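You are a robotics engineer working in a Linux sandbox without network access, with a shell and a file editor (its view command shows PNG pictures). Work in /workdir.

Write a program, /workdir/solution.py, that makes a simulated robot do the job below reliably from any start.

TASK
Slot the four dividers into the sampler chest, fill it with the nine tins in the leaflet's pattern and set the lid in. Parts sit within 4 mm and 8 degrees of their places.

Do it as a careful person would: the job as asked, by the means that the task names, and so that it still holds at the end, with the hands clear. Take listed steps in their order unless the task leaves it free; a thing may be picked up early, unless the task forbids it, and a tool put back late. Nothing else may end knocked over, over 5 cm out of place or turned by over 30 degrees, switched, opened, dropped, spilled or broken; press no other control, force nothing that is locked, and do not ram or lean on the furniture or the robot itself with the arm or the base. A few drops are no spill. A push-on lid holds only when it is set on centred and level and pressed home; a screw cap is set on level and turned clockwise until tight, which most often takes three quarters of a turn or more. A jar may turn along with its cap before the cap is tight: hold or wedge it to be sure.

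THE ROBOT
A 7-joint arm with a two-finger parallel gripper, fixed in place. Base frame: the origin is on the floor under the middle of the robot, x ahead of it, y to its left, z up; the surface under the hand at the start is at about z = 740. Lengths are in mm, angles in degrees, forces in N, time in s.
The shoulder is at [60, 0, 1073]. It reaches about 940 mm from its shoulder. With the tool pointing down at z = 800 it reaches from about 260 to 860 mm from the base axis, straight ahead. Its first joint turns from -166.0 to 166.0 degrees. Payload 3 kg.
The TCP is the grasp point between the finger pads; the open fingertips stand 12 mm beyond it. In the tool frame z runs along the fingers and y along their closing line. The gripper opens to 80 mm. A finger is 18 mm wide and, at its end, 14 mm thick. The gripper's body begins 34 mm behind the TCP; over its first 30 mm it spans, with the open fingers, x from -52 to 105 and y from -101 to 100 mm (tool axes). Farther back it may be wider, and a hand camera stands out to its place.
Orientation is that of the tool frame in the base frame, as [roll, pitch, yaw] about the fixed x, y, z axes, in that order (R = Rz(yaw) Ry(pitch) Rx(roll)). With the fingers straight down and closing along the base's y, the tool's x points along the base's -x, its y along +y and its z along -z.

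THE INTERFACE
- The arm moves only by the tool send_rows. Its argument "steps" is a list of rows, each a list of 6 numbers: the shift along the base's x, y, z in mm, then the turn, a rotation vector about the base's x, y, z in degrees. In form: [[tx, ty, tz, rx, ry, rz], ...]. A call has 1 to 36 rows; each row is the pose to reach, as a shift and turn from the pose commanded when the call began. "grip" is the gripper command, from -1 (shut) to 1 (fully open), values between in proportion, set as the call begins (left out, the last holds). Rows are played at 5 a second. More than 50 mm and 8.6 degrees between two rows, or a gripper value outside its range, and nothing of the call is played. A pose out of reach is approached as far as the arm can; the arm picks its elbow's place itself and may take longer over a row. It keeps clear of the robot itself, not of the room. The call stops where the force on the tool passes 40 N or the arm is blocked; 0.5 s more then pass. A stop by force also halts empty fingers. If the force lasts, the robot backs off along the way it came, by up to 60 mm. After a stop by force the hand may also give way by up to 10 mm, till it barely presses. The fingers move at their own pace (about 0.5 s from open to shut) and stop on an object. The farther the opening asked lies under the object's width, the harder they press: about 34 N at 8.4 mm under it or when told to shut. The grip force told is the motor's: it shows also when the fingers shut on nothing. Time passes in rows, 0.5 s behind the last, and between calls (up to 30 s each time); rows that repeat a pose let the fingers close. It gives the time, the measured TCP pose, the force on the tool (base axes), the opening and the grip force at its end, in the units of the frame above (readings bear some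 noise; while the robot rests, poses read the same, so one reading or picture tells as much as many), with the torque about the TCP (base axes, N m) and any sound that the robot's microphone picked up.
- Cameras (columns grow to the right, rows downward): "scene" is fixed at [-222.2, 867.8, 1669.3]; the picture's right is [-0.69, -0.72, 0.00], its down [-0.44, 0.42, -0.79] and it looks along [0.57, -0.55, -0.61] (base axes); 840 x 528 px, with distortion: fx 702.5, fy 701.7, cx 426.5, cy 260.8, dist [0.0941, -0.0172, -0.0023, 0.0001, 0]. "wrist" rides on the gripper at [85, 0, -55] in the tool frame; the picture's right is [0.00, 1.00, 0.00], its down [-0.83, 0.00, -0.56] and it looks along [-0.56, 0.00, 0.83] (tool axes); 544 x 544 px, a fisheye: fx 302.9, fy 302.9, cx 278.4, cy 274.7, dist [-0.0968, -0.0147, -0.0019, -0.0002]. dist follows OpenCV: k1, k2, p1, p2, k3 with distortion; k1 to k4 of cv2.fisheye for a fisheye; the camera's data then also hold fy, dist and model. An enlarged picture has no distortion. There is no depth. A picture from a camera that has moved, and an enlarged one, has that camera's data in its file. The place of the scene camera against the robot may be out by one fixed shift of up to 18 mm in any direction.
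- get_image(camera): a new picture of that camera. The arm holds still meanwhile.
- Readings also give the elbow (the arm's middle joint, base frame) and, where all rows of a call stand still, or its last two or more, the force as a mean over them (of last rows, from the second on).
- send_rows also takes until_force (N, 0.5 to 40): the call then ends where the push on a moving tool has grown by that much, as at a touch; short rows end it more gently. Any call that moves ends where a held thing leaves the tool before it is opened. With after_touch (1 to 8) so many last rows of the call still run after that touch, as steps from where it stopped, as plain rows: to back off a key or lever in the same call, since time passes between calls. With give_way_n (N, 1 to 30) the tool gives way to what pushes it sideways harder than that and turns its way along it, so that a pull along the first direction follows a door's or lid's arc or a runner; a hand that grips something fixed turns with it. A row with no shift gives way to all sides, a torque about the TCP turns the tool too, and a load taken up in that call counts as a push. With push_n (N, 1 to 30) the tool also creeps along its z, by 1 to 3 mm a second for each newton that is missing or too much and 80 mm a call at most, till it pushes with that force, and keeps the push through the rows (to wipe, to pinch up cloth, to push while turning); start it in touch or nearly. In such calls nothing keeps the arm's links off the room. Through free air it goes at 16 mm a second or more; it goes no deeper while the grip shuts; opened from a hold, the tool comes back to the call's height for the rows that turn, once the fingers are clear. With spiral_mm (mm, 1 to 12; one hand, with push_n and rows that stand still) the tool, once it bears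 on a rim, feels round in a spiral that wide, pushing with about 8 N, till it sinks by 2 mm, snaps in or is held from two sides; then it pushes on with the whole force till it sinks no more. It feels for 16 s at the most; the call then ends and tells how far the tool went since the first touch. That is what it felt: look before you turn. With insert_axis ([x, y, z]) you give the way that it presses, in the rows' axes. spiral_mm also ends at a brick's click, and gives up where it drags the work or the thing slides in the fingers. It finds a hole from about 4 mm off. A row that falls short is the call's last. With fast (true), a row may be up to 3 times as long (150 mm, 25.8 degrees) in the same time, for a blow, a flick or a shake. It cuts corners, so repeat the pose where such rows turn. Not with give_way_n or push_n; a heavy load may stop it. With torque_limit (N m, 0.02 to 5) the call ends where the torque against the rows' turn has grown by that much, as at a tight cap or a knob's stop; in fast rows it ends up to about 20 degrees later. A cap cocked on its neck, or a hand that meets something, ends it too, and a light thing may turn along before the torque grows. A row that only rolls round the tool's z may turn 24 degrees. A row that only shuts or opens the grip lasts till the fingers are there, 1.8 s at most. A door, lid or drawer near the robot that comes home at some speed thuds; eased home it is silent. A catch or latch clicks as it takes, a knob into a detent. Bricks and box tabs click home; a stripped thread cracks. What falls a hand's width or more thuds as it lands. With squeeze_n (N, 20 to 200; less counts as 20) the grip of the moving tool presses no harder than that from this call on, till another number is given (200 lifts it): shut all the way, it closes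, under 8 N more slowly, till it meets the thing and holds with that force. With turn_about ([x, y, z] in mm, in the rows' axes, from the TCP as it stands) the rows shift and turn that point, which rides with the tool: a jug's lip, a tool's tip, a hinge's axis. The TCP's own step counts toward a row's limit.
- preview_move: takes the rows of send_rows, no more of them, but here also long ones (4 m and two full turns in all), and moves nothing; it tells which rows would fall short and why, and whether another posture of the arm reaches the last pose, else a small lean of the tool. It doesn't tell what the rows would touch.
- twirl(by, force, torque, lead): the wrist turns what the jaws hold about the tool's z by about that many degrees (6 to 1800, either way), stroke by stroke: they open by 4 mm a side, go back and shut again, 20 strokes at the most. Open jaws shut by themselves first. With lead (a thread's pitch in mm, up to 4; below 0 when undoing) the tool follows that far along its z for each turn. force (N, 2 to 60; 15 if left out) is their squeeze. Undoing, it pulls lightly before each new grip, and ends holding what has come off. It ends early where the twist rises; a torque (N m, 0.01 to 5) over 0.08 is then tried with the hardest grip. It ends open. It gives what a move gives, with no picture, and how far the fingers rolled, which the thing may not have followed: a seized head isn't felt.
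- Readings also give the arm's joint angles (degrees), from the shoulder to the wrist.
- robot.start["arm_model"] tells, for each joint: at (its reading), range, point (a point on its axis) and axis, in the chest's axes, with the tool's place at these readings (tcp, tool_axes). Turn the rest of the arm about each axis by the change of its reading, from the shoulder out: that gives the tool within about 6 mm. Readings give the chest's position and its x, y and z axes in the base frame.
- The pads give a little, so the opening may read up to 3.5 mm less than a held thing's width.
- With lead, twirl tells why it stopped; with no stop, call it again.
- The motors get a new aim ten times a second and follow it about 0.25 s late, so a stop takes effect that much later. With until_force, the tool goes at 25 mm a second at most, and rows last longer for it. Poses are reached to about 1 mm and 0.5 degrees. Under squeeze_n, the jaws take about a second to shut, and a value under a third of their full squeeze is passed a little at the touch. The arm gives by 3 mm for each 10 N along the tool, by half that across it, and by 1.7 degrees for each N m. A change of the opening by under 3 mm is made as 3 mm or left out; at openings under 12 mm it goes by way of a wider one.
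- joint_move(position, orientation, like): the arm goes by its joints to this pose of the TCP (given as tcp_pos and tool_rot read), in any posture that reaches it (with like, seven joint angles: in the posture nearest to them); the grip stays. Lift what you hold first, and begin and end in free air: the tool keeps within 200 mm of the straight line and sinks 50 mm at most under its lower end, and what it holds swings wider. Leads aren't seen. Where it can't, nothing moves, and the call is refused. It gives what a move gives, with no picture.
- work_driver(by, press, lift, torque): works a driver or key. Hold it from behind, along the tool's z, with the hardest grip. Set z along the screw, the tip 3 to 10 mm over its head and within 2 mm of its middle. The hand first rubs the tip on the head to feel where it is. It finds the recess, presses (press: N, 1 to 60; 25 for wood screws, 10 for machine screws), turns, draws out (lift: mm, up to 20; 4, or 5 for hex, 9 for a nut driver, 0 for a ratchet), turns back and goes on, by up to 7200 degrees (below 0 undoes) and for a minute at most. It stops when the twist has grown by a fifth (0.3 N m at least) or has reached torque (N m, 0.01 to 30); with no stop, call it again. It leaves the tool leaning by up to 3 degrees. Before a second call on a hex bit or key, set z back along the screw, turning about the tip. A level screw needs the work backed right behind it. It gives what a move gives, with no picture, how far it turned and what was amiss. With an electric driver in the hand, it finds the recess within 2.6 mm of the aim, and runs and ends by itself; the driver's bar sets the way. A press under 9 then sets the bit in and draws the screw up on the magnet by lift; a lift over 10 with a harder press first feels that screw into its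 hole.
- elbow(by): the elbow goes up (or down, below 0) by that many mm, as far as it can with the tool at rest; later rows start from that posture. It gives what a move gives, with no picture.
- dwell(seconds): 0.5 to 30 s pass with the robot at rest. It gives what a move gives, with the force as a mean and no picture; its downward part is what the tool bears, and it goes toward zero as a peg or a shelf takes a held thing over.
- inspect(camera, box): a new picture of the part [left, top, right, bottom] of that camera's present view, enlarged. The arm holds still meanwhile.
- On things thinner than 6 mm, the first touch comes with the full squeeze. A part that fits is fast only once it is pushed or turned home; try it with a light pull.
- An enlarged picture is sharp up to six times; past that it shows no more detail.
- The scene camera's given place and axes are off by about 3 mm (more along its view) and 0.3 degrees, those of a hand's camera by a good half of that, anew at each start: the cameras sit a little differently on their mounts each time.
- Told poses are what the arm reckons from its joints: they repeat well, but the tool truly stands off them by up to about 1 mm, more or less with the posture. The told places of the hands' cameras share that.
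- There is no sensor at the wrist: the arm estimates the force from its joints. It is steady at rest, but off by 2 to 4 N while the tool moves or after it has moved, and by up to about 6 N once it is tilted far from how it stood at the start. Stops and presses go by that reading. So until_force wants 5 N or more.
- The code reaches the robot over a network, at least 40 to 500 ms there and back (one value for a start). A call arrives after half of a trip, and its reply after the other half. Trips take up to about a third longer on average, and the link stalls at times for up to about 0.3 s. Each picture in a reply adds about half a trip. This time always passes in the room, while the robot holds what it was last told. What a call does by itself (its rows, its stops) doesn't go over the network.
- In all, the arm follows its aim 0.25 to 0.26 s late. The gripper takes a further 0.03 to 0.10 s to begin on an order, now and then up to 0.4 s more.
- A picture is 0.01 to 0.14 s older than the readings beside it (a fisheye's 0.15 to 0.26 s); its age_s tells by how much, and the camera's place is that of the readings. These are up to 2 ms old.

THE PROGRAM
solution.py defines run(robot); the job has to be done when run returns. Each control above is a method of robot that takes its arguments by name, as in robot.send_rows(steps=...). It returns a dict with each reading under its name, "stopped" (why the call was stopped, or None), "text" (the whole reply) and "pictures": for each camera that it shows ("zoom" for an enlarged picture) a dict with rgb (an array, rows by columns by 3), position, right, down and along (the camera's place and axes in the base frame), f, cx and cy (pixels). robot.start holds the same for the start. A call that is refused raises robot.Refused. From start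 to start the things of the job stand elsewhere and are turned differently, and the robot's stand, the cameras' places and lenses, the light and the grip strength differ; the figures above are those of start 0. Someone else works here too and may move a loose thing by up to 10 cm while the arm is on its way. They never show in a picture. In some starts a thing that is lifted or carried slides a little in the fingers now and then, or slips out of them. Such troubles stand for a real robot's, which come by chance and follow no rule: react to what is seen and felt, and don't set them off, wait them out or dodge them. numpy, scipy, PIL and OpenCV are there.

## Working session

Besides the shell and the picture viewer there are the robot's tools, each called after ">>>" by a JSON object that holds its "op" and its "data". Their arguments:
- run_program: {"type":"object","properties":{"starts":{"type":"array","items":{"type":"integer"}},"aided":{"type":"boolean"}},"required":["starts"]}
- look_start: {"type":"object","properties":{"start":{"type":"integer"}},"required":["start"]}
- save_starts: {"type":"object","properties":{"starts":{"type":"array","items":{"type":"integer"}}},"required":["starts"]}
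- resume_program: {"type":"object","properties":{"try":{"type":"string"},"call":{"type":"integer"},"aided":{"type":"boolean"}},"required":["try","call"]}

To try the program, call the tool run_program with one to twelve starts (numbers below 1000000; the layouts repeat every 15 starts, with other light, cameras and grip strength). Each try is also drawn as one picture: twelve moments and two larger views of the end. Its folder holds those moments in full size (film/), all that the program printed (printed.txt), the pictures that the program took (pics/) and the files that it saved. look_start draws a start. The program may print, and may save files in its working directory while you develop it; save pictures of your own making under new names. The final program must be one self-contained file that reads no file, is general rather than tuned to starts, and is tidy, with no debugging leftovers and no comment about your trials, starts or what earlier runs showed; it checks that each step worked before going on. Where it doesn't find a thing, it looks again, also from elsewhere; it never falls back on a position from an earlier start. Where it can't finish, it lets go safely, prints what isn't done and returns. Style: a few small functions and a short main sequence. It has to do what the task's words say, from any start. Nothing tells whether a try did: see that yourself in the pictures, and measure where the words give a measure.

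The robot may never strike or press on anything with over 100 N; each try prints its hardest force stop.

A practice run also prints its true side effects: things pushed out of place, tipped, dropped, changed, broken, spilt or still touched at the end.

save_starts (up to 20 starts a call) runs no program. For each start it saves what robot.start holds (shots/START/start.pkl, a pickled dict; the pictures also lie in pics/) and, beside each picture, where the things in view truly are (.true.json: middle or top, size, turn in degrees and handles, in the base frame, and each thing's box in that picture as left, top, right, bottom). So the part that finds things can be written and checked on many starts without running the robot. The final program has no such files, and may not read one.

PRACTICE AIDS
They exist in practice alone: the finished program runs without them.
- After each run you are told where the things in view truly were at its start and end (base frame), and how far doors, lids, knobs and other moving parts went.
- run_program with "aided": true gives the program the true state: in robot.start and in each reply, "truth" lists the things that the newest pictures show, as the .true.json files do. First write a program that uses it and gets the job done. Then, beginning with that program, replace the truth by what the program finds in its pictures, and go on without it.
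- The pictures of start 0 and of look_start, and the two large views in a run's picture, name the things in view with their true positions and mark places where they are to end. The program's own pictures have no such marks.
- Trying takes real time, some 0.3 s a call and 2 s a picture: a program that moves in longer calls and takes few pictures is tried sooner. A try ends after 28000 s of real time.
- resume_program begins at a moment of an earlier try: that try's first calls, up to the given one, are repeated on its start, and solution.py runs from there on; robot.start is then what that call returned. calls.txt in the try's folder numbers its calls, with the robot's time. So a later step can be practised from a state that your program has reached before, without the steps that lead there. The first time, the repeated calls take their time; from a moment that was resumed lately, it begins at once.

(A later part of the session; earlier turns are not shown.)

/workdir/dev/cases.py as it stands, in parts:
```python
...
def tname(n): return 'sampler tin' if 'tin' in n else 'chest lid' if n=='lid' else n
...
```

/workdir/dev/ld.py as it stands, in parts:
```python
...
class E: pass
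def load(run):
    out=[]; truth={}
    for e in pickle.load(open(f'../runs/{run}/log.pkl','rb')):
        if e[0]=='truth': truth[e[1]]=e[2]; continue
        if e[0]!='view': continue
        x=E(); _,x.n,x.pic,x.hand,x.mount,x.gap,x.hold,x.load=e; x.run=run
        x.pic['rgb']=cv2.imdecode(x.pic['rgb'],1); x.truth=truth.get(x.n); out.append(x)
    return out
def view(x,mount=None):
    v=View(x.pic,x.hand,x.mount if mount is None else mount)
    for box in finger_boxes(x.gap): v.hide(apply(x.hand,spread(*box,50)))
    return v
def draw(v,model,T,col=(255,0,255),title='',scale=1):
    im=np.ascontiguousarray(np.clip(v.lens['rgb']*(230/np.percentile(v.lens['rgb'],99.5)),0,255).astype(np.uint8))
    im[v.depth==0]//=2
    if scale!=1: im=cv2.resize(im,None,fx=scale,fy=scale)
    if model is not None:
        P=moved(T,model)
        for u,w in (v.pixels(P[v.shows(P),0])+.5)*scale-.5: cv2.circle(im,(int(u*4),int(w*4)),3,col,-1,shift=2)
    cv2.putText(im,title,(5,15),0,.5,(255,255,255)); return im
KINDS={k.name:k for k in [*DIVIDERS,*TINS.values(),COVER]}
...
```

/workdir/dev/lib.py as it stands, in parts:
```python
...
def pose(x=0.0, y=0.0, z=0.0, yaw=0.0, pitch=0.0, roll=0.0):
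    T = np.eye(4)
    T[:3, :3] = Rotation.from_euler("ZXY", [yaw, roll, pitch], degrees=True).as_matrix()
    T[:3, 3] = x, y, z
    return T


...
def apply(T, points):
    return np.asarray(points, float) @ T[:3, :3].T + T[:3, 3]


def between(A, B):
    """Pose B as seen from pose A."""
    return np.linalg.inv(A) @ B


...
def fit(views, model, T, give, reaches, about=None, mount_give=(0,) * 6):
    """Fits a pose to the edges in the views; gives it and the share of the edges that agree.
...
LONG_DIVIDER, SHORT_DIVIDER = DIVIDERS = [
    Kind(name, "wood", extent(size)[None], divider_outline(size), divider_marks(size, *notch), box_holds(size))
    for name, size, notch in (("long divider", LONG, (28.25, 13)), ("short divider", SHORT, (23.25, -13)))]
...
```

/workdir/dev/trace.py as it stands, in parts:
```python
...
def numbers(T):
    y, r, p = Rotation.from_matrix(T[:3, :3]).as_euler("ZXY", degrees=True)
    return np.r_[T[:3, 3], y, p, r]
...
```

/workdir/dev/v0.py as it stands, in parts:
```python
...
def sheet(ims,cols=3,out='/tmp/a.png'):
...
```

```bash
cd /workdir/dev; python3 ev.py 016_start90 016_start94 016_start95 016_start101 | grep -v " install \| pick " | cut -c1-200; for s in 90 94 95 101; do echo == $s; f=../runs/016_start$s/trace.txt; n=$(grep -n "press_home MISHAP" $f | head -1 | cut -d: -f1); sed -n "$((n-26)),$((n))p" $f | sed 's/  */ /g' | cut -c1-210; done
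```

```text
===== 016_start90
#214 press_home MISHAP it does not sit at its height | -> [537.3, 246.8, 863.8] [179.9, 0.1, -80.4] F [0.0, -0.7, -1.0] gap 0.0 J [ -5 32 -68] 
#247 FOUND green tin s0.56 l1.07 c [538. 236. 811.] tilt 145 | err [ 0.5 -0.3 -0.7] tilt 33
#273 FOUND green tin s0.84 l0.98 c [ 667. -158.  765.] tilt 90 | err [ 0.1 -0.2  0. ] tilt 90
===== 016_start94
#145 track_chest MISHAP it left the fingers | 
#145 lower_into MISHAP it left the fingers | 
#162 FOUND red tin s0.81 l0.90 c [644. 265. 769.] tilt 0 | err [0.  1.5 0. ] tilt 0
#236 press_home MISHAP it does not sit at its height | -> [318.4, 502.9, 863.8] [-179.8, 0.2, -39.0] F [0.4, 0.7, -0.2] gap 0.0 J [-22 36 -63] 
#253 FOUND green tin s0.44 l0.90 c [319. 501. 808.] tilt 107 | err [-1.9  3.7 -5.4] tilt 31
#279 FOUND green tin s0.76 l0.83 c [582. 185. 769.] tilt 0 | err [-0.1  1.3  0. ] tilt 0
===== 016_start95
#194 press_home MISHAP it does not sit at its height | -> [559.2, 433.9, 864.9] [180.0, 0.0, -154.2] F [0.0, -1.3, -1.3] gap 0.0 J [-11 45 22] 
#211 FOUND red tin s0.87 l0.74 c [546. 433. 812.] tilt 33 | err [-0.3  0.6  0.2] tilt 33
===== 016_start101
#84 press_home MISHAP it does not sit at its height | -> [396.7, 608.5, 863.3] [179.9, 0.2, -55.6] F [-0.3, 1.3, -0.9] gap 0.0 J [-36 55 -43] 
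#101 FOUND short divider s0.51 l0.13 c [392. 622. 815.] tilt 19 | err [1.9 0.7 2.9] tilt 23
== 90
lower_into [-56.5 -46.5 5. -0. 0. 0. ]
track_chest 98.27
 #199 t357.2 18rows {} -> [585.8, 227.7, 900.1] [180.0, -0.2, -81.9] F [1.0, -0.8, -0.9] gap 40.0 J [ -3 40 -72] 
 #200 get_image 
 fit = [591.69 197.33 740.58 -82.15 0. 0. ] 0.99
 #201 t358.5 3rows {} -> [537.1, 247.0, 882.2] [180.0, -0.1, -82.0] F [0.2, -0.8, -1.7] gap 40.0 J [ -4 35 -67] 
check_hold
 #202 inspect [166, 231, 387, 455]
 fit = [537.04 245.75 832.7 -82.07 0.56 -0.3 ] 0.35
 fit = [536.51 248.9 831.93 -82.06 3. -0.3 ] 0.48
 hold [ -0.67 0.06 50.3 -179.93 3.1 -0.3 ]
 #203 t359.5 1rows {} -> [537.1, 246.9, 872.3] [-179.6, -2.9, -82.1] F [0.3, -0.8, -0.4] gap 40.0 J [ -8 35 -63] 
 #204 t362.6 16rows {'until_force': 10} -> [537.3, 247.8, 845.1] [-179.7, -3.2, -82.2] F [-0.5, -1.7, 1.1] gap 40.0 J [ -9 31 -62] stopped in row 13: TOUCH 
 #205 t379.9 2rows {'push_n': 10, 'spiral_mm': 4, 'insert_axis': [0, 0, -1]} -> [541.2, 250.0, 840.4] [-179.7, -3.1, -82.2] F [-3.6, 3.2, 8.6] gap 40.0 J [-10 31 -61] [('the tool went since the first touch', [3
PROBE time: 379.9 | tcp_pos: [541.2, 250.0, 840.4] | tool_rot: [-179.7, -3.1, -82.2] | wrist_force: [-3.6, 3.2, 8.6] | mean force: [-0.47, -0.04, 7.07] | torque: [0.0, 0.21, -0.02] | finger_gap: 40.0 | gripper_
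 #206 t380.7 1rows {} -> [541.4, 248.5, 840.8] [-179.8, -3.0, -82.2] F [-1.5, 1.1, 3.6] gap 40.0 J [-10 31 -62] 
 #207 t396.0 2rows {'push_n': 10, 'spiral_mm': 4, 'insert_axis': [0, 0, -1]} -> [534.8, 246.8, 833.7] [-179.8, -4.7, -80.6] F [-0.7, -1.2, 0.3] gap 40.0 J [-13 31 -60] stopped in row 2: it sank and bears again,
PROBE time: 396.0 | tcp_pos: [534.8, 246.8, 833.7] | tool_rot: [-179.8, -4.7, -80.6] | wrist_force: [-0.7, -1.2, 0.3] | mean force: [-0.76, 0.51, 7.1] | torque: [0.15, -0.12, 0.01] | finger_gap: 40.0 | gripper_
 #208 t396.8 1rows {} -> [534.7, 246.9, 836.5] [-179.8, -4.6, -80.5] F [-0.6, -0.6, -1.4] gap 40.0 J [-13 31 -61] 
 #209 t397.8 1rows {'grip': 0.2749999999999999} -> [534.7, 246.9, 836.5] [-179.8, -4.6, -80.6] F [-0.5, -0.4, -0.9] gap 51.0 J [-13 31 -61] 
 #210 t398.8 2rows {} -> [534.9, 247.0, 861.7] [-179.8, -4.6, -80.6] F [-0.7, -0.7, -0.6] gap 51.0 J [-11 34 -62] 
 #211 t399.6 1rows {} -> [535.0, 247.1, 867.5] [-179.7, -4.6, -80.6] F [-0.1, -1.3, -0.2] gap 51.0 J [-11 35 -62] 
press_home green tin [-56.5 -46.5 5. -0. 0. 0. ]
 #212 t400.6 2rows {'grip': -1} -> [537.8, 246.7, 864.0] [-179.7, -0.2, -80.5] F [-0.2, -0.2, -0.2] gap 0.0 J [ -5 32 -68] 
 #213 t402.3 19rows {'until_force': 10} -> [538.0, 247.5, 857.7] [179.9, 0.1, -80.4] F [0.1, -0.1, 2.1] gap 0.0 J [ -5 32 -68] stopped in row 5: TOUCH 
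 #214 t403.1 1rows {} -> [537.3, 246.8, 863.8] [179.9, 0.1, -80.4] F [0.0, -0.7, -1.0] gap 0.0 J [ -5 32 -68] 
 press_home MISHAP it does not sit at its height
== 94
 #220 t425.4 11rows {'until_force': 10} -> [229.3, 453.5, 790.0] [180.0, -0.1, -151.1] F [-0.1, -1.1, 0.0] gap 58.0 J [-16 19 52] 
 #221 t427.1 1rows {'grip': -1.0} -> [229.4, 453.3, 790.1] [180.0, -0.1, -151.1] F [0.3, -0.8, 0.0] gap 40.0 J [-16 19 52] 
 #222 t429.2 7rows {} -> [229.9, 453.2, 881.9] [-179.9, -0.1, -151.2] F [0.7, -0.1, -0.8] gap 40.0 J [-6 31 44] 
lower_into [-56.5 -46.5 5. 180. 0. 0. ]
track_chest 140.25
 #223 t433.2 16rows {} -> [368.1, 521.5, 899.9] [-179.9, 0.0, -40.0] F [-0.1, -0.4, -0.9] gap 40.0 J [-19 44 -67] 
 #224 get_image 
 fit = [391.26 502.63 739.96 -39.87 0. 0. ] 0.93
 #225 t434.9 3rows {} -> [318.7, 502.3, 882.0] [179.8, -0.2, -39.7] F [2.1, 0.3, -1.5] gap 40.0 J [-19 39 -64] 
check_hold
 #226 inspect [168, 232, 388, 454]
 fit = [319.14 501.7 832.53 140.26 0.19 0.2 ] 0.36
 fit = [316.38 503.96 831.74 140.26 -2.69 0.2 ] 0.58
 hold [-0.48 -0.03 50.34 0.04 2.89 0. ]
 #227 t436.3 1rows {} -> [318.9, 502.5, 872.4] [-179.7, -3.0, -39.7] F [1.0, -0.2, 0.2] gap 40.0 J [-23 39 -60] 
 #228 t439.6 16rows {'until_force': 10} -> [318.8, 503.2, 844.9] [-179.7, -3.0, -39.7] F [1.8, -0.8, -0.8] gap 40.0 J [-26 36 -58] stopped in row 13: TOUCH 
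 #229 t457.0 2rows {'push_n': 10, 'spiral_mm': 4, 'insert_axis': [0, 0, -1]} -> [313.6, 502.8, 835.8] [-179.8, -3.1, -39.1] F [1.2, -1.4, 5.1] gap 40.0 J [-28 35 -57] [('the tool went since the first touch', [-
PROBE time: 457.0 | tcp_pos: [313.6, 502.8, 835.8] | tool_rot: [-179.8, -3.1, -39.1] | wrist_force: [1.2, -1.4, 5.1] | mean force: [-0.03, 0.39, 7.29] | torque: [0.01, -0.08, 0.14] | finger_gap: 40.0 | gripper_
 #230 t458.0 1rows {} -> [314.1, 501.9, 836.2] [180.0, -2.9, -39.0] F [0.6, -0.8, 0.4] gap 40.0 J [-27 36 -57] 
 #231 t459.0 1rows {'grip': 0.2749999999999999} -> [314.1, 501.9, 836.2] [180.0, -2.9, -39.0] F [0.5, -0.7, 0.5] gap 51.0 J [-27 36 -57] 
 #232 t460.2 2rows {} -> [314.1, 501.4, 861.0] [180.0, -2.9, -39.0] F [1.1, 1.3, -1.0] gap 51.0 J [-25 38 -59] 
 #233 t461.1 1rows {} -> [314.3, 501.6, 866.3] [180.0, -2.9, -39.0] F [0.7, -0.2, -1.7] gap 51.0 J [-24 38 -60] 
press_home green tin [-56.5 -46.5 5. -0. 0. 0. ]
 #234 t462.8 2rows {'grip': -1} -> [318.0, 503.6, 863.5] [-179.9, -0.2, -39.0] F [0.9, -1.6, -0.6] gap 0.0 J [-22 37 -62] 
 #235 t464.4 19rows {'until_force': 10} -> [317.6, 503.8, 861.4] [-179.6, -0.3, -38.9] F [-0.1, 0.2, 1.5] gap 0.0 J [-22 36 -62] stopped in row 4: TOUCH 
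 #236 t465.4 1rows {} -> [318.4, 502.9, 863.8] [-179.8, 0.2, -39.0] F [0.4, 0.7, -0.2] gap 0.0 J [-22 36 -63] 
 press_home MISHAP it does not sit at its height
== 95
 #178 t367.0 11rows {'until_force': 10} -> [487.1, 80.6, 789.4] [-179.9, 0.0, 131.0] F [1.1, -0.9, -0.2] gap 57.8 J [ 1 14 58] 
 #179 t368.8 1rows {'grip': -1.0} -> [487.0, 80.6, 789.6] [-179.9, 0.0, 131.0] F [0.9, -1.1, -0.1] gap 40.3 J [ 1 14 58] 
 #180 t371.0 7rows {} -> [486.7, 80.3, 881.4] [-179.9, 0.0, 131.0] F [-0.8, -1.6, -2.3] gap 40.3 J [ 0 28 59] 
lower_into [ 56.5 0. 5. 180. 0. 0. ]
track_chest 25.66
 #181 t374.2 12rows {} -> [535.2, 422.4, 900.1] [-180.0, 0.4, -154.4] F [0.7, -1.4, -0.4] gap 40.3 J [-9 45 22] 
 #182 get_image 
 fit = [508. 409.1 740.01 25.95 0. 0. ] 0.93
 #183 t375.9 2rows {} -> [558.6, 434.0, 881.6] [-179.7, 0.1, -154.5] F [0.0, -1.2, -1.2] gap 40.3 J [-11 46 22] 
check_hold
 #184 inspect [165, 232, 386, 456]
 fit = [ 558.76 433.9 832.33 -154.26 0.08 0.2 ] 0.39
 fit = [ 562.61 435.61 831.94 -154.26 3.56 0.21] 0.52
 hold [ 1.22 -0.11 49.83 179.76 3.46 -0.1 ]
 #185 t377.5 1rows {} -> [558.1, 433.2, 872.1] [-179.8, -3.3, -154.5] F [0.7, -0.8, 0.1] gap 40.3 J [-10 50 21] 
 #186 t381.0 15rows {'until_force': 10} -> [559.0, 433.4, 843.6] [-179.8, -3.3, -154.5] F [-0.4, -0.6, -1.7] gap 39.9 J [-10 47 21] stopped in row 13: TOUCH 
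 #187 t398.9 2rows {'push_n': 10, 'spiral_mm': 4, 'insert_axis': [0, 0, -1]} -> [555.4, 437.1, 829.4] [180.0, -4.5, -154.2] F [0.1, -1.1, -1.2] gap 39.9 J [-10 48 21] stopped in row 2: it sank and bears again, 
PROBE time: 398.9 | tcp_pos: [555.4, 437.1, 829.4] | tool_rot: [180.0, -4.5, -154.2] | wrist_force: [0.1, -1.1, -1.2] | mean force: [2.51, -0.63, 6.11] | torque: [0.12, -0.17, -0.09] | finger_gap: 39.9 | grippe
 #188 t400.0 1rows {} -> [555.4, 436.8, 832.3] [180.0, -4.5, -154.2] F [-0.6, -1.8, -1.3] gap 39.9 J [-10 48 21] 
 #189 t401.2 1rows {'grip': 0.27249999999999996} -> [555.5, 436.9, 832.4] [180.0, -4.5, -154.2] F [-0.6, -1.8, -0.9] gap 50.9 J [-10 48 21] 
 #190 t402.4 2rows {} -> [555.5, 436.6, 856.9] [180.0, -4.5, -154.2] F [0.5, -1.1, -1.1] gap 50.9 J [-9 50 21] 
 #191 t403.5 1rows {} -> [555.9, 436.6, 863.2] [180.0, -4.5, -154.2] F [0.1, -0.6, -0.9] gap 50.9 J [-9 51 21] 
press_home red tin [56.5 0. 5. -0. 0. 0. ]
 #192 t404.7 2rows {'grip': -1} -> [558.6, 433.4, 864.7] [180.0, -0.1, -154.2] F [-0.1, -1.2, -2.0] gap 0.0 J [-11 45 22] 
 #193 t406.7 19rows {'until_force': 10} -> [559.9, 434.3, 855.8] [180.0, 0.0, -154.2] F [0.8, -1.3, -0.2] gap 0.0 J [-11 44 22] stopped in row 6: TOUCH 
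 #194 t407.8 1rows {} -> [559.2, 433.9, 864.9] [180.0, 0.0, -154.2] F [0.0, -1.3, -1.3] gap 0.0 J [-11 45 22] 
 press_home MISHAP it does not sit at its height
== 101
locate short divider[ 76.05 657.24 748. -43.68 0. 0. ] 136.32
 #68 t130.6 10rows {'grip': 1} -> [75.1, 657.0, 852.3] [179.7, 0.0, -43.5] F [-0.3, 0.8, 0.7] gap 79.9 J [-41 52 -23] 
 #69 inspect [214, 85, 337, 400]
 match = [ 78.66 651.29 748. -43.68 0. 0. ] 0.71
 fit = [ 78.49 651.56 748.08 -43.63 0. 0. ] 0.58
 -> short divider[ 78.49 651.56 748. -43.63 0. 0. ]
pick_up short divider[ 78.49 651.56 748. -43.63 0. 0. ] MOVE cost 1.8 w3 open 21 hold [ 0. 0. 44. 180. 0. 0.] entry [ 78.49 651.56 792. 136.37 0. 0. ] to [396.67 608.9 745. -55.55 0. 0. ]
 #70 t131.7 2rows {'grip': np.float64(-0.475)} -> [77.6, 652.0, 844.0] [-179.9, -0.1, -43.6] F [-1.3, 0.1, -0.3] gap 20.9 J [-42 50 -23] 
 #71 t134.5 11rows {'until_force': 10} -> [78.0, 651.6, 791.4] [-179.9, -0.1, -43.6] F [-1.7, -0.1, 0.1] gap 20.9 J [-45 46 -21] 
 #72 t135.4 1rows {'grip': -1.0} -> [78.0, 651.6, 791.5] [-179.9, -0.1, -43.6] F [-1.7, 0.0, 0.0] gap 3.1 J [-45 46 -21] 
 #73 t137.2 6rows {} -> [78.5, 651.0, 875.1] [-180.0, -0.1, -43.6] F [-1.1, 0.4, -1.3] gap 3.1 J [-40 53 -24] 
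lower_into [ 28.25 0. 5. -90. 0. 0. ]
track_chest 124.48
 #74 t139.9 10rows {} -> [356.7, 617.4, 899.9] [179.9, 0.0, -55.4] F [-0.9, 1.1, -1.3] gap 3.1 J [-35 57 -40] 
 #75 get_image 
 fit = [373.92 593.04 739.8 34.26 0. 0. ] 0.87
 #76 t141.1 3rows {} -> [396.7, 608.9, 875.4] [179.9, 0.0, -55.4] F [-1.0, 0.9, -0.6] gap 3.1 J [-36 56 -43] 
 #77 t141.9 1rows {} -> [396.3, 609.0, 865.8] [-180.0, 0.0, -55.4] F [-1.0, -0.4, 0.7] gap 3.1 J [-37 55 -43] 
 #78 t145.6 27rows {'until_force': 10} -> [396.5, 610.3, 830.0] [-179.8, 0.5, -55.6] F [0.8, 1.1, 0.1] gap 3.1 J [-38 52 -42] stopped in row 16: TOUCH 
 #79 t146.5 1rows {'grip': -0.6475} -> [396.5, 609.2, 829.9] [-179.7, -0.2, -55.6] F [-0.5, 0.9, 0.0] gap 14.1 J [-39 52 -42] 
 #80 t147.5 2rows {} -> [396.5, 609.4, 854.9] [-179.7, -0.2, -55.6] F [-0.3, 1.3, -0.6] gap 14.1 J [-37 54 -42] 
 #81 t148.2 1rows {} -> [396.3, 609.6, 861.3] [-179.7, -0.1, -55.6] F [-0.3, 0.8, -0.7] gap 14.1 J [-37 55 -42] 
press_home short divider [28.25 0. 5. 90. 0. 0. ]
 #82 t149.2 2rows {'grip': -1} -> [396.7, 609.2, 864.0] [179.9, 0.2, -55.6] F [-0.3, 1.0, -0.3] gap 0.0 J [-36 55 -43] 
 #83 t151.5 21rows {'until_force': 10} -> [397.3, 609.6, 850.0] [179.9, 0.2, -55.7] F [-1.9, 0.9, 0.7] gap 0.0 J [-37 54 -43] stopped in row 9: TOUCH 
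 #84 t152.3 1rows {} -> [396.7, 608.5, 863.3] [179.9, 0.2, -55.6] F [-0.3, 1.3, -0.9] gap 0.0 J [-36 55 -43] 
 press_home MISHAP it does not sit at its height
```

```bash
cd /workdir/dev; cat slides.py | head -30; cat > w5.py <<'E'
from cases import *
import os
for d in sorted(glob.glob('../runs/'+sys.argv[1])):
    run=os.path.basename(d); out=[]
    for x in load(run):
        if not x.load or not x.truth or x.pic.get('model')!='fisheye': continue
        k=KINDS[x.load]; T=x.hand@np.linalg.inv(x.hold); c=apply(T,k.middle)
        ts=[t for t in x.truth if t['name']==tname(x.load)]
        if not ts: continue
        t=min(ts,key=lambda t:np.linalg.norm(c-t['centre'])); e=(t['centre']-c)@x.hand[:3,:3]
        if np.linalg.norm(e)<30: out.append((x.n,x.load,e,t.get('tilt',0)-np.degrees(np.arccos(T[2,2].clip(-1,1)))))
    E_=np.array([o[2] for o in out]); m=np.median(E_,0)
    print(run[4:],len(out),'median',m.round(1),*[f'\n     #{n} {l} {(e-m).round(1)} tilt {t:.0f}' for n,l,e,t in out if np.linalg.norm(e-m)>2.2 or abs(t)>1.6])
E
python3 w5.py '016_*'
```

```text
from ld import *
import os
NAME=lambda n:'sampler tin' if 'tin' in n else 'chest lid' if n=='lid' else n
for d in sorted(glob.glob(f'../runs/{sys.argv[1]}*')):
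    run=os.path.basename(d); last=None; n=0; chest=None
    for x in load(run):
        for t in x.truth or []:
            if t['name']=='sampler chest':
                c=np.r_[t['centre'][:2],t['yaw']]
                if chest is not None and np.abs(c-chest).max()>3: print(run,x.n,'chest moved',chest,c)
                chest=c
        if not x.load: last=None; continue
        k=KINDS[x.load]
        if last is None: h0=x.hold; n+=1; last=np.zeros(4)
        ts=[t for t in x.truth or [] if t['name']==NAME(x.load)]
        if not ts: continue
        t=min(ts,key=lambda t:np.linalg.norm(x.hand[:3,3]-t['centre']))
        e=apply(np.linalg.inv(x.hand),t['centre'])-apply(np.linalg.inv(h0),(0,0,k.size[2]/2))
        e=np.r_[e,t['tilt']]
        if np.abs(e-last).max()>2.3 and np.abs(e).max()<60: print(run,x.n,x.load,'shift in hand',e.round(1)); last=e
    print(run,n,'holds')
start100 15 median [ 0.2  0.  -0.1]
start101 16 median [ 0.2 -0.1 -0.1] 
     #75 short divider [4.7 0.5 0.7] tilt -0 
     #107 short divider [-1.3  0.8 -2.7] tilt 4
start90 16 median [-0.4  0.  -0.1] 
     #41 long divider [ 2.  -0.3  1.1] tilt -0 
     #279 green tin [-1.2 -3.4 -1.8] tilt 1
start91 15 median [-0.1  0.4  0. ]
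start92 15 median [-0.2 -0.2  0. ]
start93 15 median [ 0.5 -0.5 -0. ]
start94 16 median [-0.6 -0.9  0.1] 
     #224 green tin [-1.5  1.6 -0.9] tilt -0 
     #323 yellow tin [-0.8  2.1 -0.8] tilt -0
start95 16 median [-0.1 -0.2 -0.1]
start96 15 median [0.2 0.  0. ] 
     #261 yellow tin [-1.3  2.4 -5.7] tilt 6
start97 15 median [ 0.6 -1.1 -0.1] 
     #146 red tin [-2.4  0.8  0.5] tilt -0 
     #182 red tin [-2.1  1.   0.8] tilt -0
start98 15 median [ 0.   0.1 -0.2] 
     #302 lid [ 1.2  0.  -3.3] tilt -0 
     #304 lid [ 2.  -0.2 -3.1] tilt -0
start99 15 median [ 0.  -0.1 -0. ]
```

```bash
cd /workdir/dev; cat > w6.py <<'E'
from cases import *
ims=[]
for run,n in [('90',202),('94',226),('95',184),('96',263),('99',0)]:
    L=load('016_start'+run); x=[x for x in L if x.n>=n and x.load and 'tin' in x.load and x.pic.get('model')!='fisheye'][0]
    k=KINDS[x.load]; ims.append(draw(view(x),k.model,x.hand@np.linalg.inv(x.hold),title=f'{run} {x.n}'))
L=load('016_start101'); x=[x for x in L if x.n==69][0]
ims.append(draw(view(x),SHORT_DIVIDER.top,pose(78.49,651.56,748,-43.63)))
sheet(ims,3)
E
python3 w6.py; grep -h -A4 "^check_hold" ../runs/016_*/trace.txt | awk '/inspect/{getline; printf "%s ", $NF}'; grep -A14 "^check_hold" ../runs/016_start96/trace.txt | grep -A13 "#263" | sed 's/  */ /g' | cut -c1-150
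```

```text
0.49 0.52 0.49 0.52 0.68 0.57 0.51 0.48 0.54 0.57 0.37 0.45 0.40 0.48 0.51 0.50 0.53 0.35 0.51 0.51 0.41 0.50 0.51 0.43 0.35 0.26 0.50 0.55 0.28 0.66 0.61 0.44 0.52 0.57 0.43 0.76 0.50 0.63 0.42 0.52 0.59 0.68 0.50 0.49 0.58 0.64 0.40 0.54 0.47 0.47 0.52 0.51 0.46 0.54 0.64 0.41 0.51 0.44 0.54 0.49 0.68 0.36 0.37 0.55 0.57 0.64 0.44 0.47 0.47 0.71 0.39 0.51 0.49 0.55 0.60 0.63 0.50 0.52 0.49 0.54 0.45 0.35 0.57 0.19 0.38 0.51 0.47 0.55 0.47 0.58 0.43 0.39 0.57 0.68 0.49 0.53 0.59 0.48 0.47 0.51 0.92 0.67 0.47 0.55 0.40 0.55 0.68 0.58 0.47 0.51 0.51  #263 inspect [175, 259, 399, 447]
 fit = [ 591.66 -457.24 831.82 122.52 -0.11 0.09] 0.19
 fit = [ 596.41 -454.16 832.98 122.53 -0.11 -5.43] 0.19
 fit = [ 586.45 -460.48 832.42 122.51 -0.11 6.26] 0.19
 fit = [ 589.1 -458.77 833.83 122.52 -0.11 -0.08] 0.16
 fit = [ 594.37 -455.54 832.79 122.53 -0.11 -6.37] 0.19
 fit = [ 584.33 -461.83 833.16 122.51 -0.11 5.29] 0.18
 fit = [ 593.67 -455.91 832.74 122.52 -0.11 0.07] 0.21
 fit = [ 599.26 -452.39 831.12 122.53 -0.11 -5.6 ] 0.13
 fit = [ 588.68 -459.1 832.01 122.51 -0.11 6.78] 0.20
 fit = [ 590.88 -457.6 828.89 122.52 -0.11 0.39] 0.17
 fit = [ 595.5 -454.73 831.3 122.53 -0.11 -5.99] 0.17
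 fit = [ 586.41 -460.53 829.38 122.51 -0.11 5.45] 0.16
 fit = [ 588.48 -459.24 829.9 122.52 -0.11 0.33] 0.12
```

View /tmp/a.png

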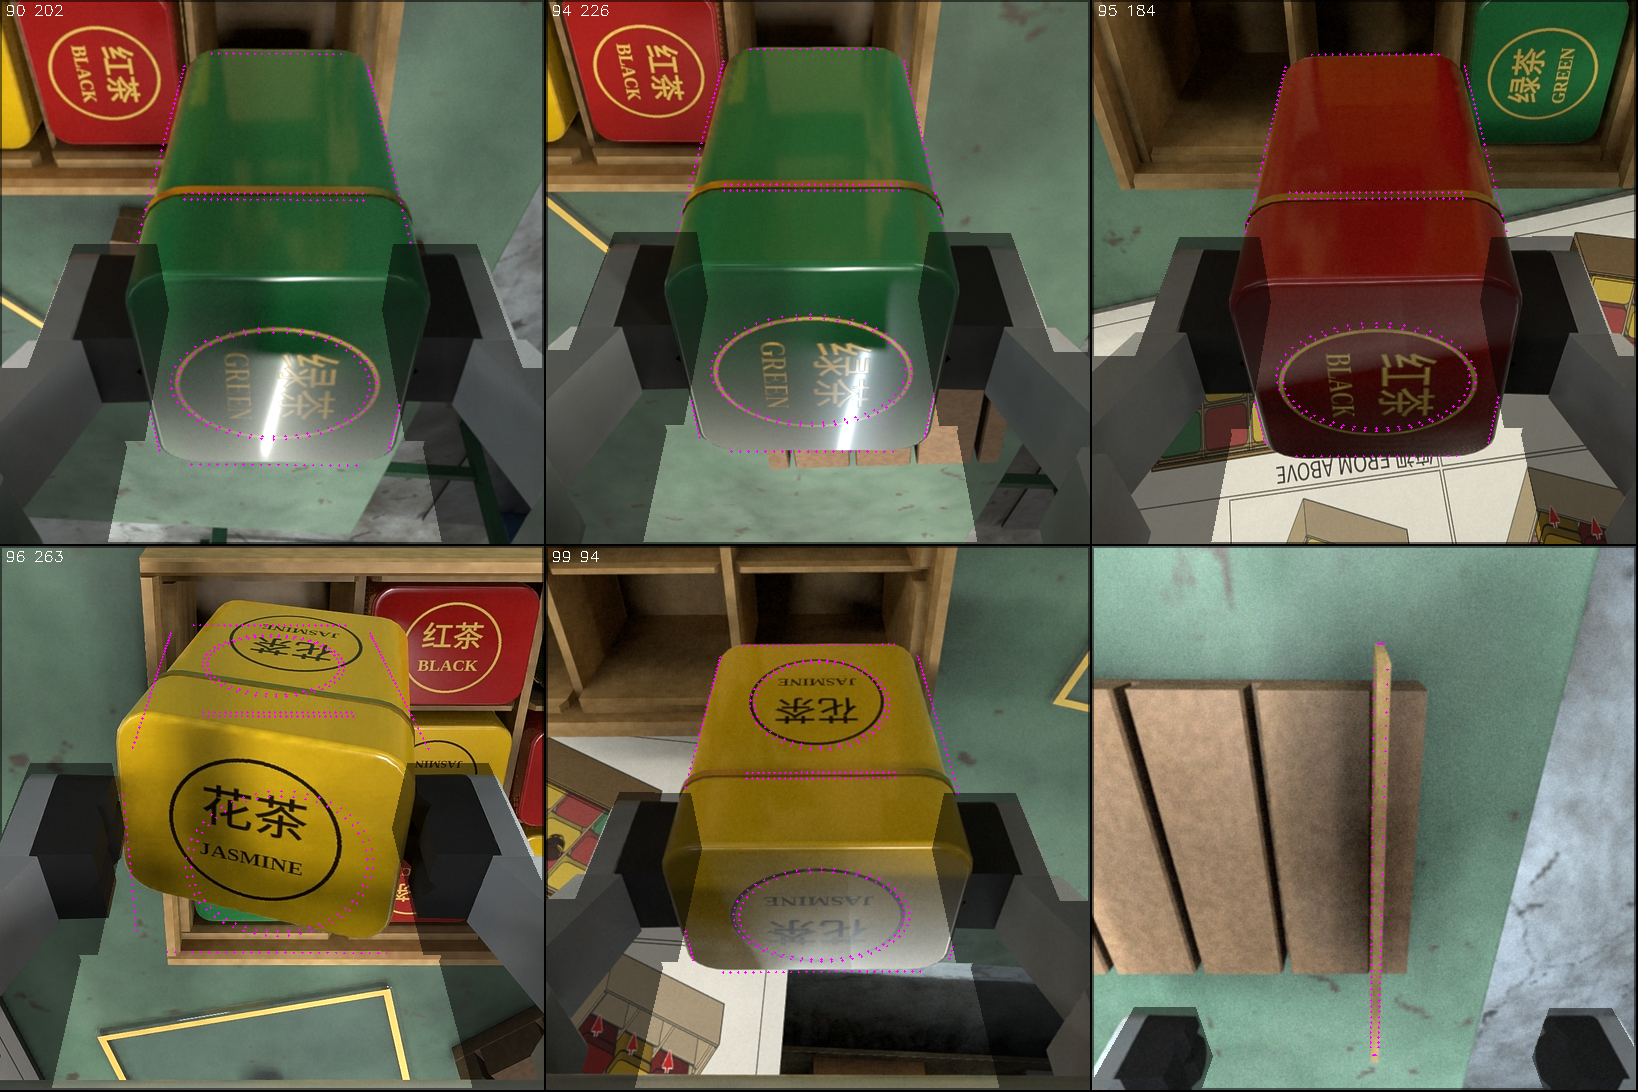

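```bash
cd /workdir/dev; cat > w7.py <<'E'
from cases import *
import os
rows=[]
for d in sorted(sum([glob.glob('../runs/'+p) for p in sys.argv[1:]],[])):
    run=os.path.basename(d)
    if not os.path.exists(d+'/log.pkl'): continue
    for x in load(run):
        if not x.load or 'tin' not in x.load or x.pic.get('model')=='fisheye': continue
        x.pic['rgb']=cv2.imencode('.png',x.pic['rgb'])[1]; rows.append(x.__dict__)
pickle.dump(rows,open('/tmp/held.pkl','wb')); print(len(rows))
E
python3 w7.py '008_*' '009_*' '010_*' '011_*' '014_*' '016_*'; cat > w8.py <<'E'
from cases import *
X=[]
for d in pickle.load(open('/tmp/held.pkl','rb')):
    x=E(); x.__dict__=d; x.pic['rgb']=cv2.imdecode(x.pic['rgb'],1); X.append(x)
if __name__=='__main__':
  R=[]
  for x in X:
    k=KINDS[x.load]; held=x.hand@np.linalg.inv(x.hold); v=view(x)
    T,s=fit([v],k.model,held,(1,0.5,1,0.5,1,0.5),(3,3),about=x.hand)
    R.append((s,x,T,held))
  R.sort(key=lambda r:r[0]); print(np.percentile([r[0] for r in R],[5,10,25,50,75]))
  for s,x,T,held in R[:20]: print(x.run,x.n,x.load,f'{s:.2f}',numbers(between(x.hand,T)@x.hold).round(1),x.gap)
  sheet([cv2.resize(draw(view(x),KINDS[x.load].model,held,title=f'{x.run} {x.n} {s:.2f}'),(380,380),interpolation=cv2.INTER_AREA) for s,x,T,held in R[:12]],4)
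E
python3 w8.py
```

```text
202
[0.75 0.76 0.81 0.85 0.89]
016_start96 263 yellow tin 0.25 [ 0.3 -0.2 -0.3  0.  -0.1 -0.1] 51.1
016_start90 281 green tin 0.31 [-0.8 -0.2 -0.7  0.  -0.  -0.1] 39.9
008_start40 120 red tin 0.49 [-0.8  0.2  0.1 -0.1  0.   0.2] 49.9
008_start40 169 red tin 0.67 [-0.4  0.   0.4 -0.  -0.4  0.1] 40.0
016_start91 154 green tin 0.68 [-0.3 -0.2 -0.3  0.1 -0.2 -0. ] 40.1
010_start31 199 red tin 0.68 [ 0.2  0.   0.7  0.   0.5 -0.1] 40.0
010_start40 166 red tin 0.68 [-0.7  0.3  0.6 -0.  -0.2  0. ] 40.0
008_start40 224 green tin 0.74 [-0.3 -0.2  0.1  0.  -0.4 -0.1] 40.0
016_start101 180 red tin 0.74 [-0.6 -0.2  0.5 -0.  -0.3  0. ] 40.0
016_start101 234 green tin 0.74 [-0.7  0.1  0.4  0.  -0.2  0. ] 40.0
008_start36 246 yellow tin 0.75 [ 0.5 -0.2  0.9  0.1  0.4 -0. ] 40.0
010_start36 253 red tin 0.75 [-0.1 -0.  -0.2 -0.  -0.4  0. ] 40.0
016_start95 148 red tin 0.75 [-0.8  0.3  0.6  0.  -0.2 -0.1] 40.3
016_start91 208 red tin 0.75 [-0.2 -0.1  0.2  0.  -0.2 -0.1] 40.1
008_start33 249 red tin 0.75 [-0.2  0.3 -0.8 -0.  -0.5  0. ] 50.0
010_start40 256 yellow tin 0.75 [-0.2  0.   0.4  0.1  0.3 -0.1] 40.0
008_start36 147 red tin 0.76 [-0.3  0.   0.  -0.1 -0.3  0. ] 40.0
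010_start36 166 red tin 0.76 [ 0.4 -0.1  0.3 -0.1 -0.3  0. ] 40.0
014_start76 132 green tin 0.76 [-0.5 -0.2  0.  -0.  -0.1  0. ] 40.0
014_start76 96 yellow tin 0.76 [ 0.1 -0.1  0.5 -0.   0.2  0. ] 40.0
```

View /tmp/a.png

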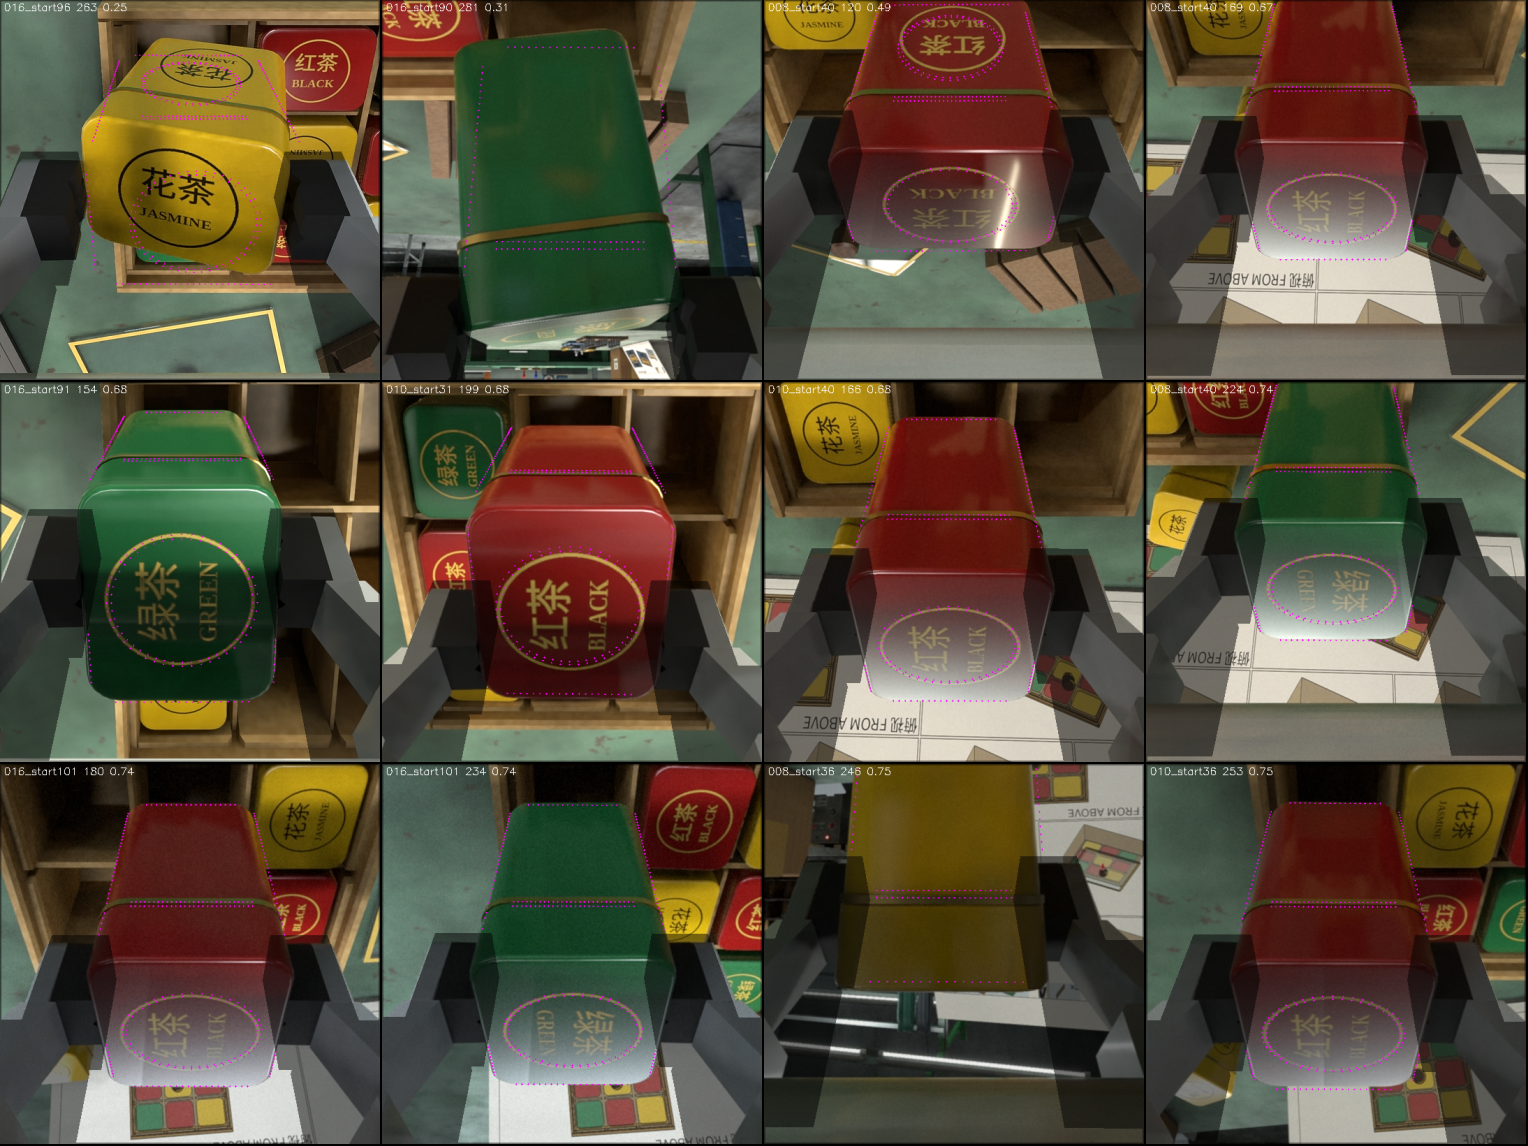

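```bash
cd /workdir/dev; cat > w9.py <<'E'
from cases import *
import os
rows=[]
for d in sorted(sum([glob.glob('../runs/'+p) for p in sys.argv[1:]],[])):
    run=os.path.basename(d)
    if not os.path.exists(d+'/log.pkl'): continue
    for x in load(run):
        if not x.load or 'div' not in x.load: continue
        x.pic['rgb']=cv2.imencode('.png',x.pic['rgb'])[1]; rows.append(x.__dict__)
pickle.dump(rows,open('/tmp/helddiv.pkl','wb')); print(len(rows))
E
python3 w9.py '008_*' '009_*' '01[0-6]_*'; cat > w10.py <<'E'
from cases import *
X=[]
for d in pickle.load(open('/tmp/helddiv.pkl','rb')):
    x=E(); x.__dict__=d; x.pic['rgb']=cv2.imdecode(x.pic['rgb'],1); k=KINDS[x.load]; x.held=x.hand@np.linalg.inv(x.hold); c=apply(x.held,k.middle)
    ts=[t for t in x.truth or [] if t['name']==x.load]
    if not ts: continue
    t=min(ts,key=lambda t:np.linalg.norm(c-t['centre'])); x.e=(t['centre']-c)@x.hand[:3,:3]; x.tilt=t['tilt']-np.degrees(np.arccos(x.held[2,2].clip(-1,1))); x.c=t['centre']
    if np.linalg.norm(x.e)<30: X.append(x)
if __name__=='__main__':
  X.sort(key=lambda x:-np.linalg.norm(x.e)-abs(x.tilt)); print(len(X))
  for x in X[:24]: print(x.run,x.n,x.load,x.e.round(1),'tilt',round(x.tilt),'hold',numbers(x.hold).round())
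  sheet([draw(view(x),KINDS[x.load].model,x.held,title=f'{x.run} {x.n}')[:400,130:430] for x in X[:8]+X[-2:]],5)
E
python3 w10.py
```

```text
213
213
013_start74 389 short divider [ 0.6  0.3 -0.4] tilt 180 hold [-0.  0. 44.  0. -0.  0.]
013_start74 383 short divider [ 0.7 -0.5  0.1] tilt 180 hold [-0.  0. 44.  0. -0.  0.]
013_start74 395 short divider [ 0.7 -0.2 -0. ] tilt 180 hold [-0.  0. 44.  0. -0.  0.]
013_start74 424 short divider [-0.3 -0.3  0.4] tilt 180 hold [   0.    0.   44. -180.    0.    0.]
013_start74 401 short divider [0.2 0.3 0.4] tilt 180 hold [-0.  0. 44.  0. -0.  0.]
013_start74 418 short divider [ 0.5 -0.3  0.2] tilt 180 hold [   0.    0.   44. -180.    0.    0.]
013_start74 430 short divider [ 0.4 -0.7  0.3] tilt 180 hold [   0.    0.   44. -180.    0.    0.]
013_start74 436 short divider [ 0.4 -0.  -0. ] tilt 179 hold [   0.    0.   44. -180.    0.    0.]
013_start70 147 short divider [ 7.4  0.2 -3. ] tilt 6 hold [ 0.  0. 44.  0. -0. -0.]
013_start70 141 short divider [ 7.8  0.1 -3.2] tilt 5 hold [ 0.  0. 44.  0. -0. -0.]
013_start70 135 short divider [ 7.2  0.8 -3.6] tilt 4 hold [ 0.  0. 44.  0. -0. -0.]
015_start81 180 short divider [-5.2 -0.1 -5.3] tilt -1 hold [-74.  -0.  43.  -0. -52.   0.]
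015_start76 348 long divider [ 1.3 -2.   7.5] tilt 0 hold [ 1. -2. 61. -0. -0. -0.]
013_start70 127 short divider [ 6.4  0.3 -4.3] tilt 0 hold [ 0.  0. 44.  0. -0. -0.]
016_start101 107 short divider [-1.2  0.7 -2.8] tilt 4 hold [-0.  0. 45. -0.  0.  0.]
013_start70 129 short divider [ 5.1  0.1 -4.2] tilt 0 hold [ 0.  0. 44.  0. -0. -0.]
016_start101 75 short divider [4.8 0.4 0.6] tilt 0 hold [  -0.   -0.   44. -180.    0.   -0.]
016_start94 75 short divider [ 0.3 -2.3  0.2] tilt -1 hold [ -0.   1.  44. 180.   0.   0.]
016_start99 24 long divider [1.8 0.  0.8] tilt 0 hold [   0.    0.   45. -180.    0.    0.]
016_start90 41 long divider [ 1.6 -0.3  1. ] tilt 0 hold [   0.    0.   44. -180.   -0.   -0.]
015_start81 85 short divider [ 1.7  0.  -0.3] tilt -1 hold [ -0.  -0.  44. 180.   0.   0.]
015_start80 136 short divider [ 1.9 -0.4 -0.9] tilt 0 hold [66.  0. 43. -0. 52.  0.]
010_start31 42 long divider [-0.9  1.4  0.2] tilt -1 hold [  0.  -1.  44. 180.   0.   0.]
016_start97 58 short divider [ 1.1 -1.5  0.5] tilt 0 hold [  -0.    0.   44. -180.    0.   -0.]
```

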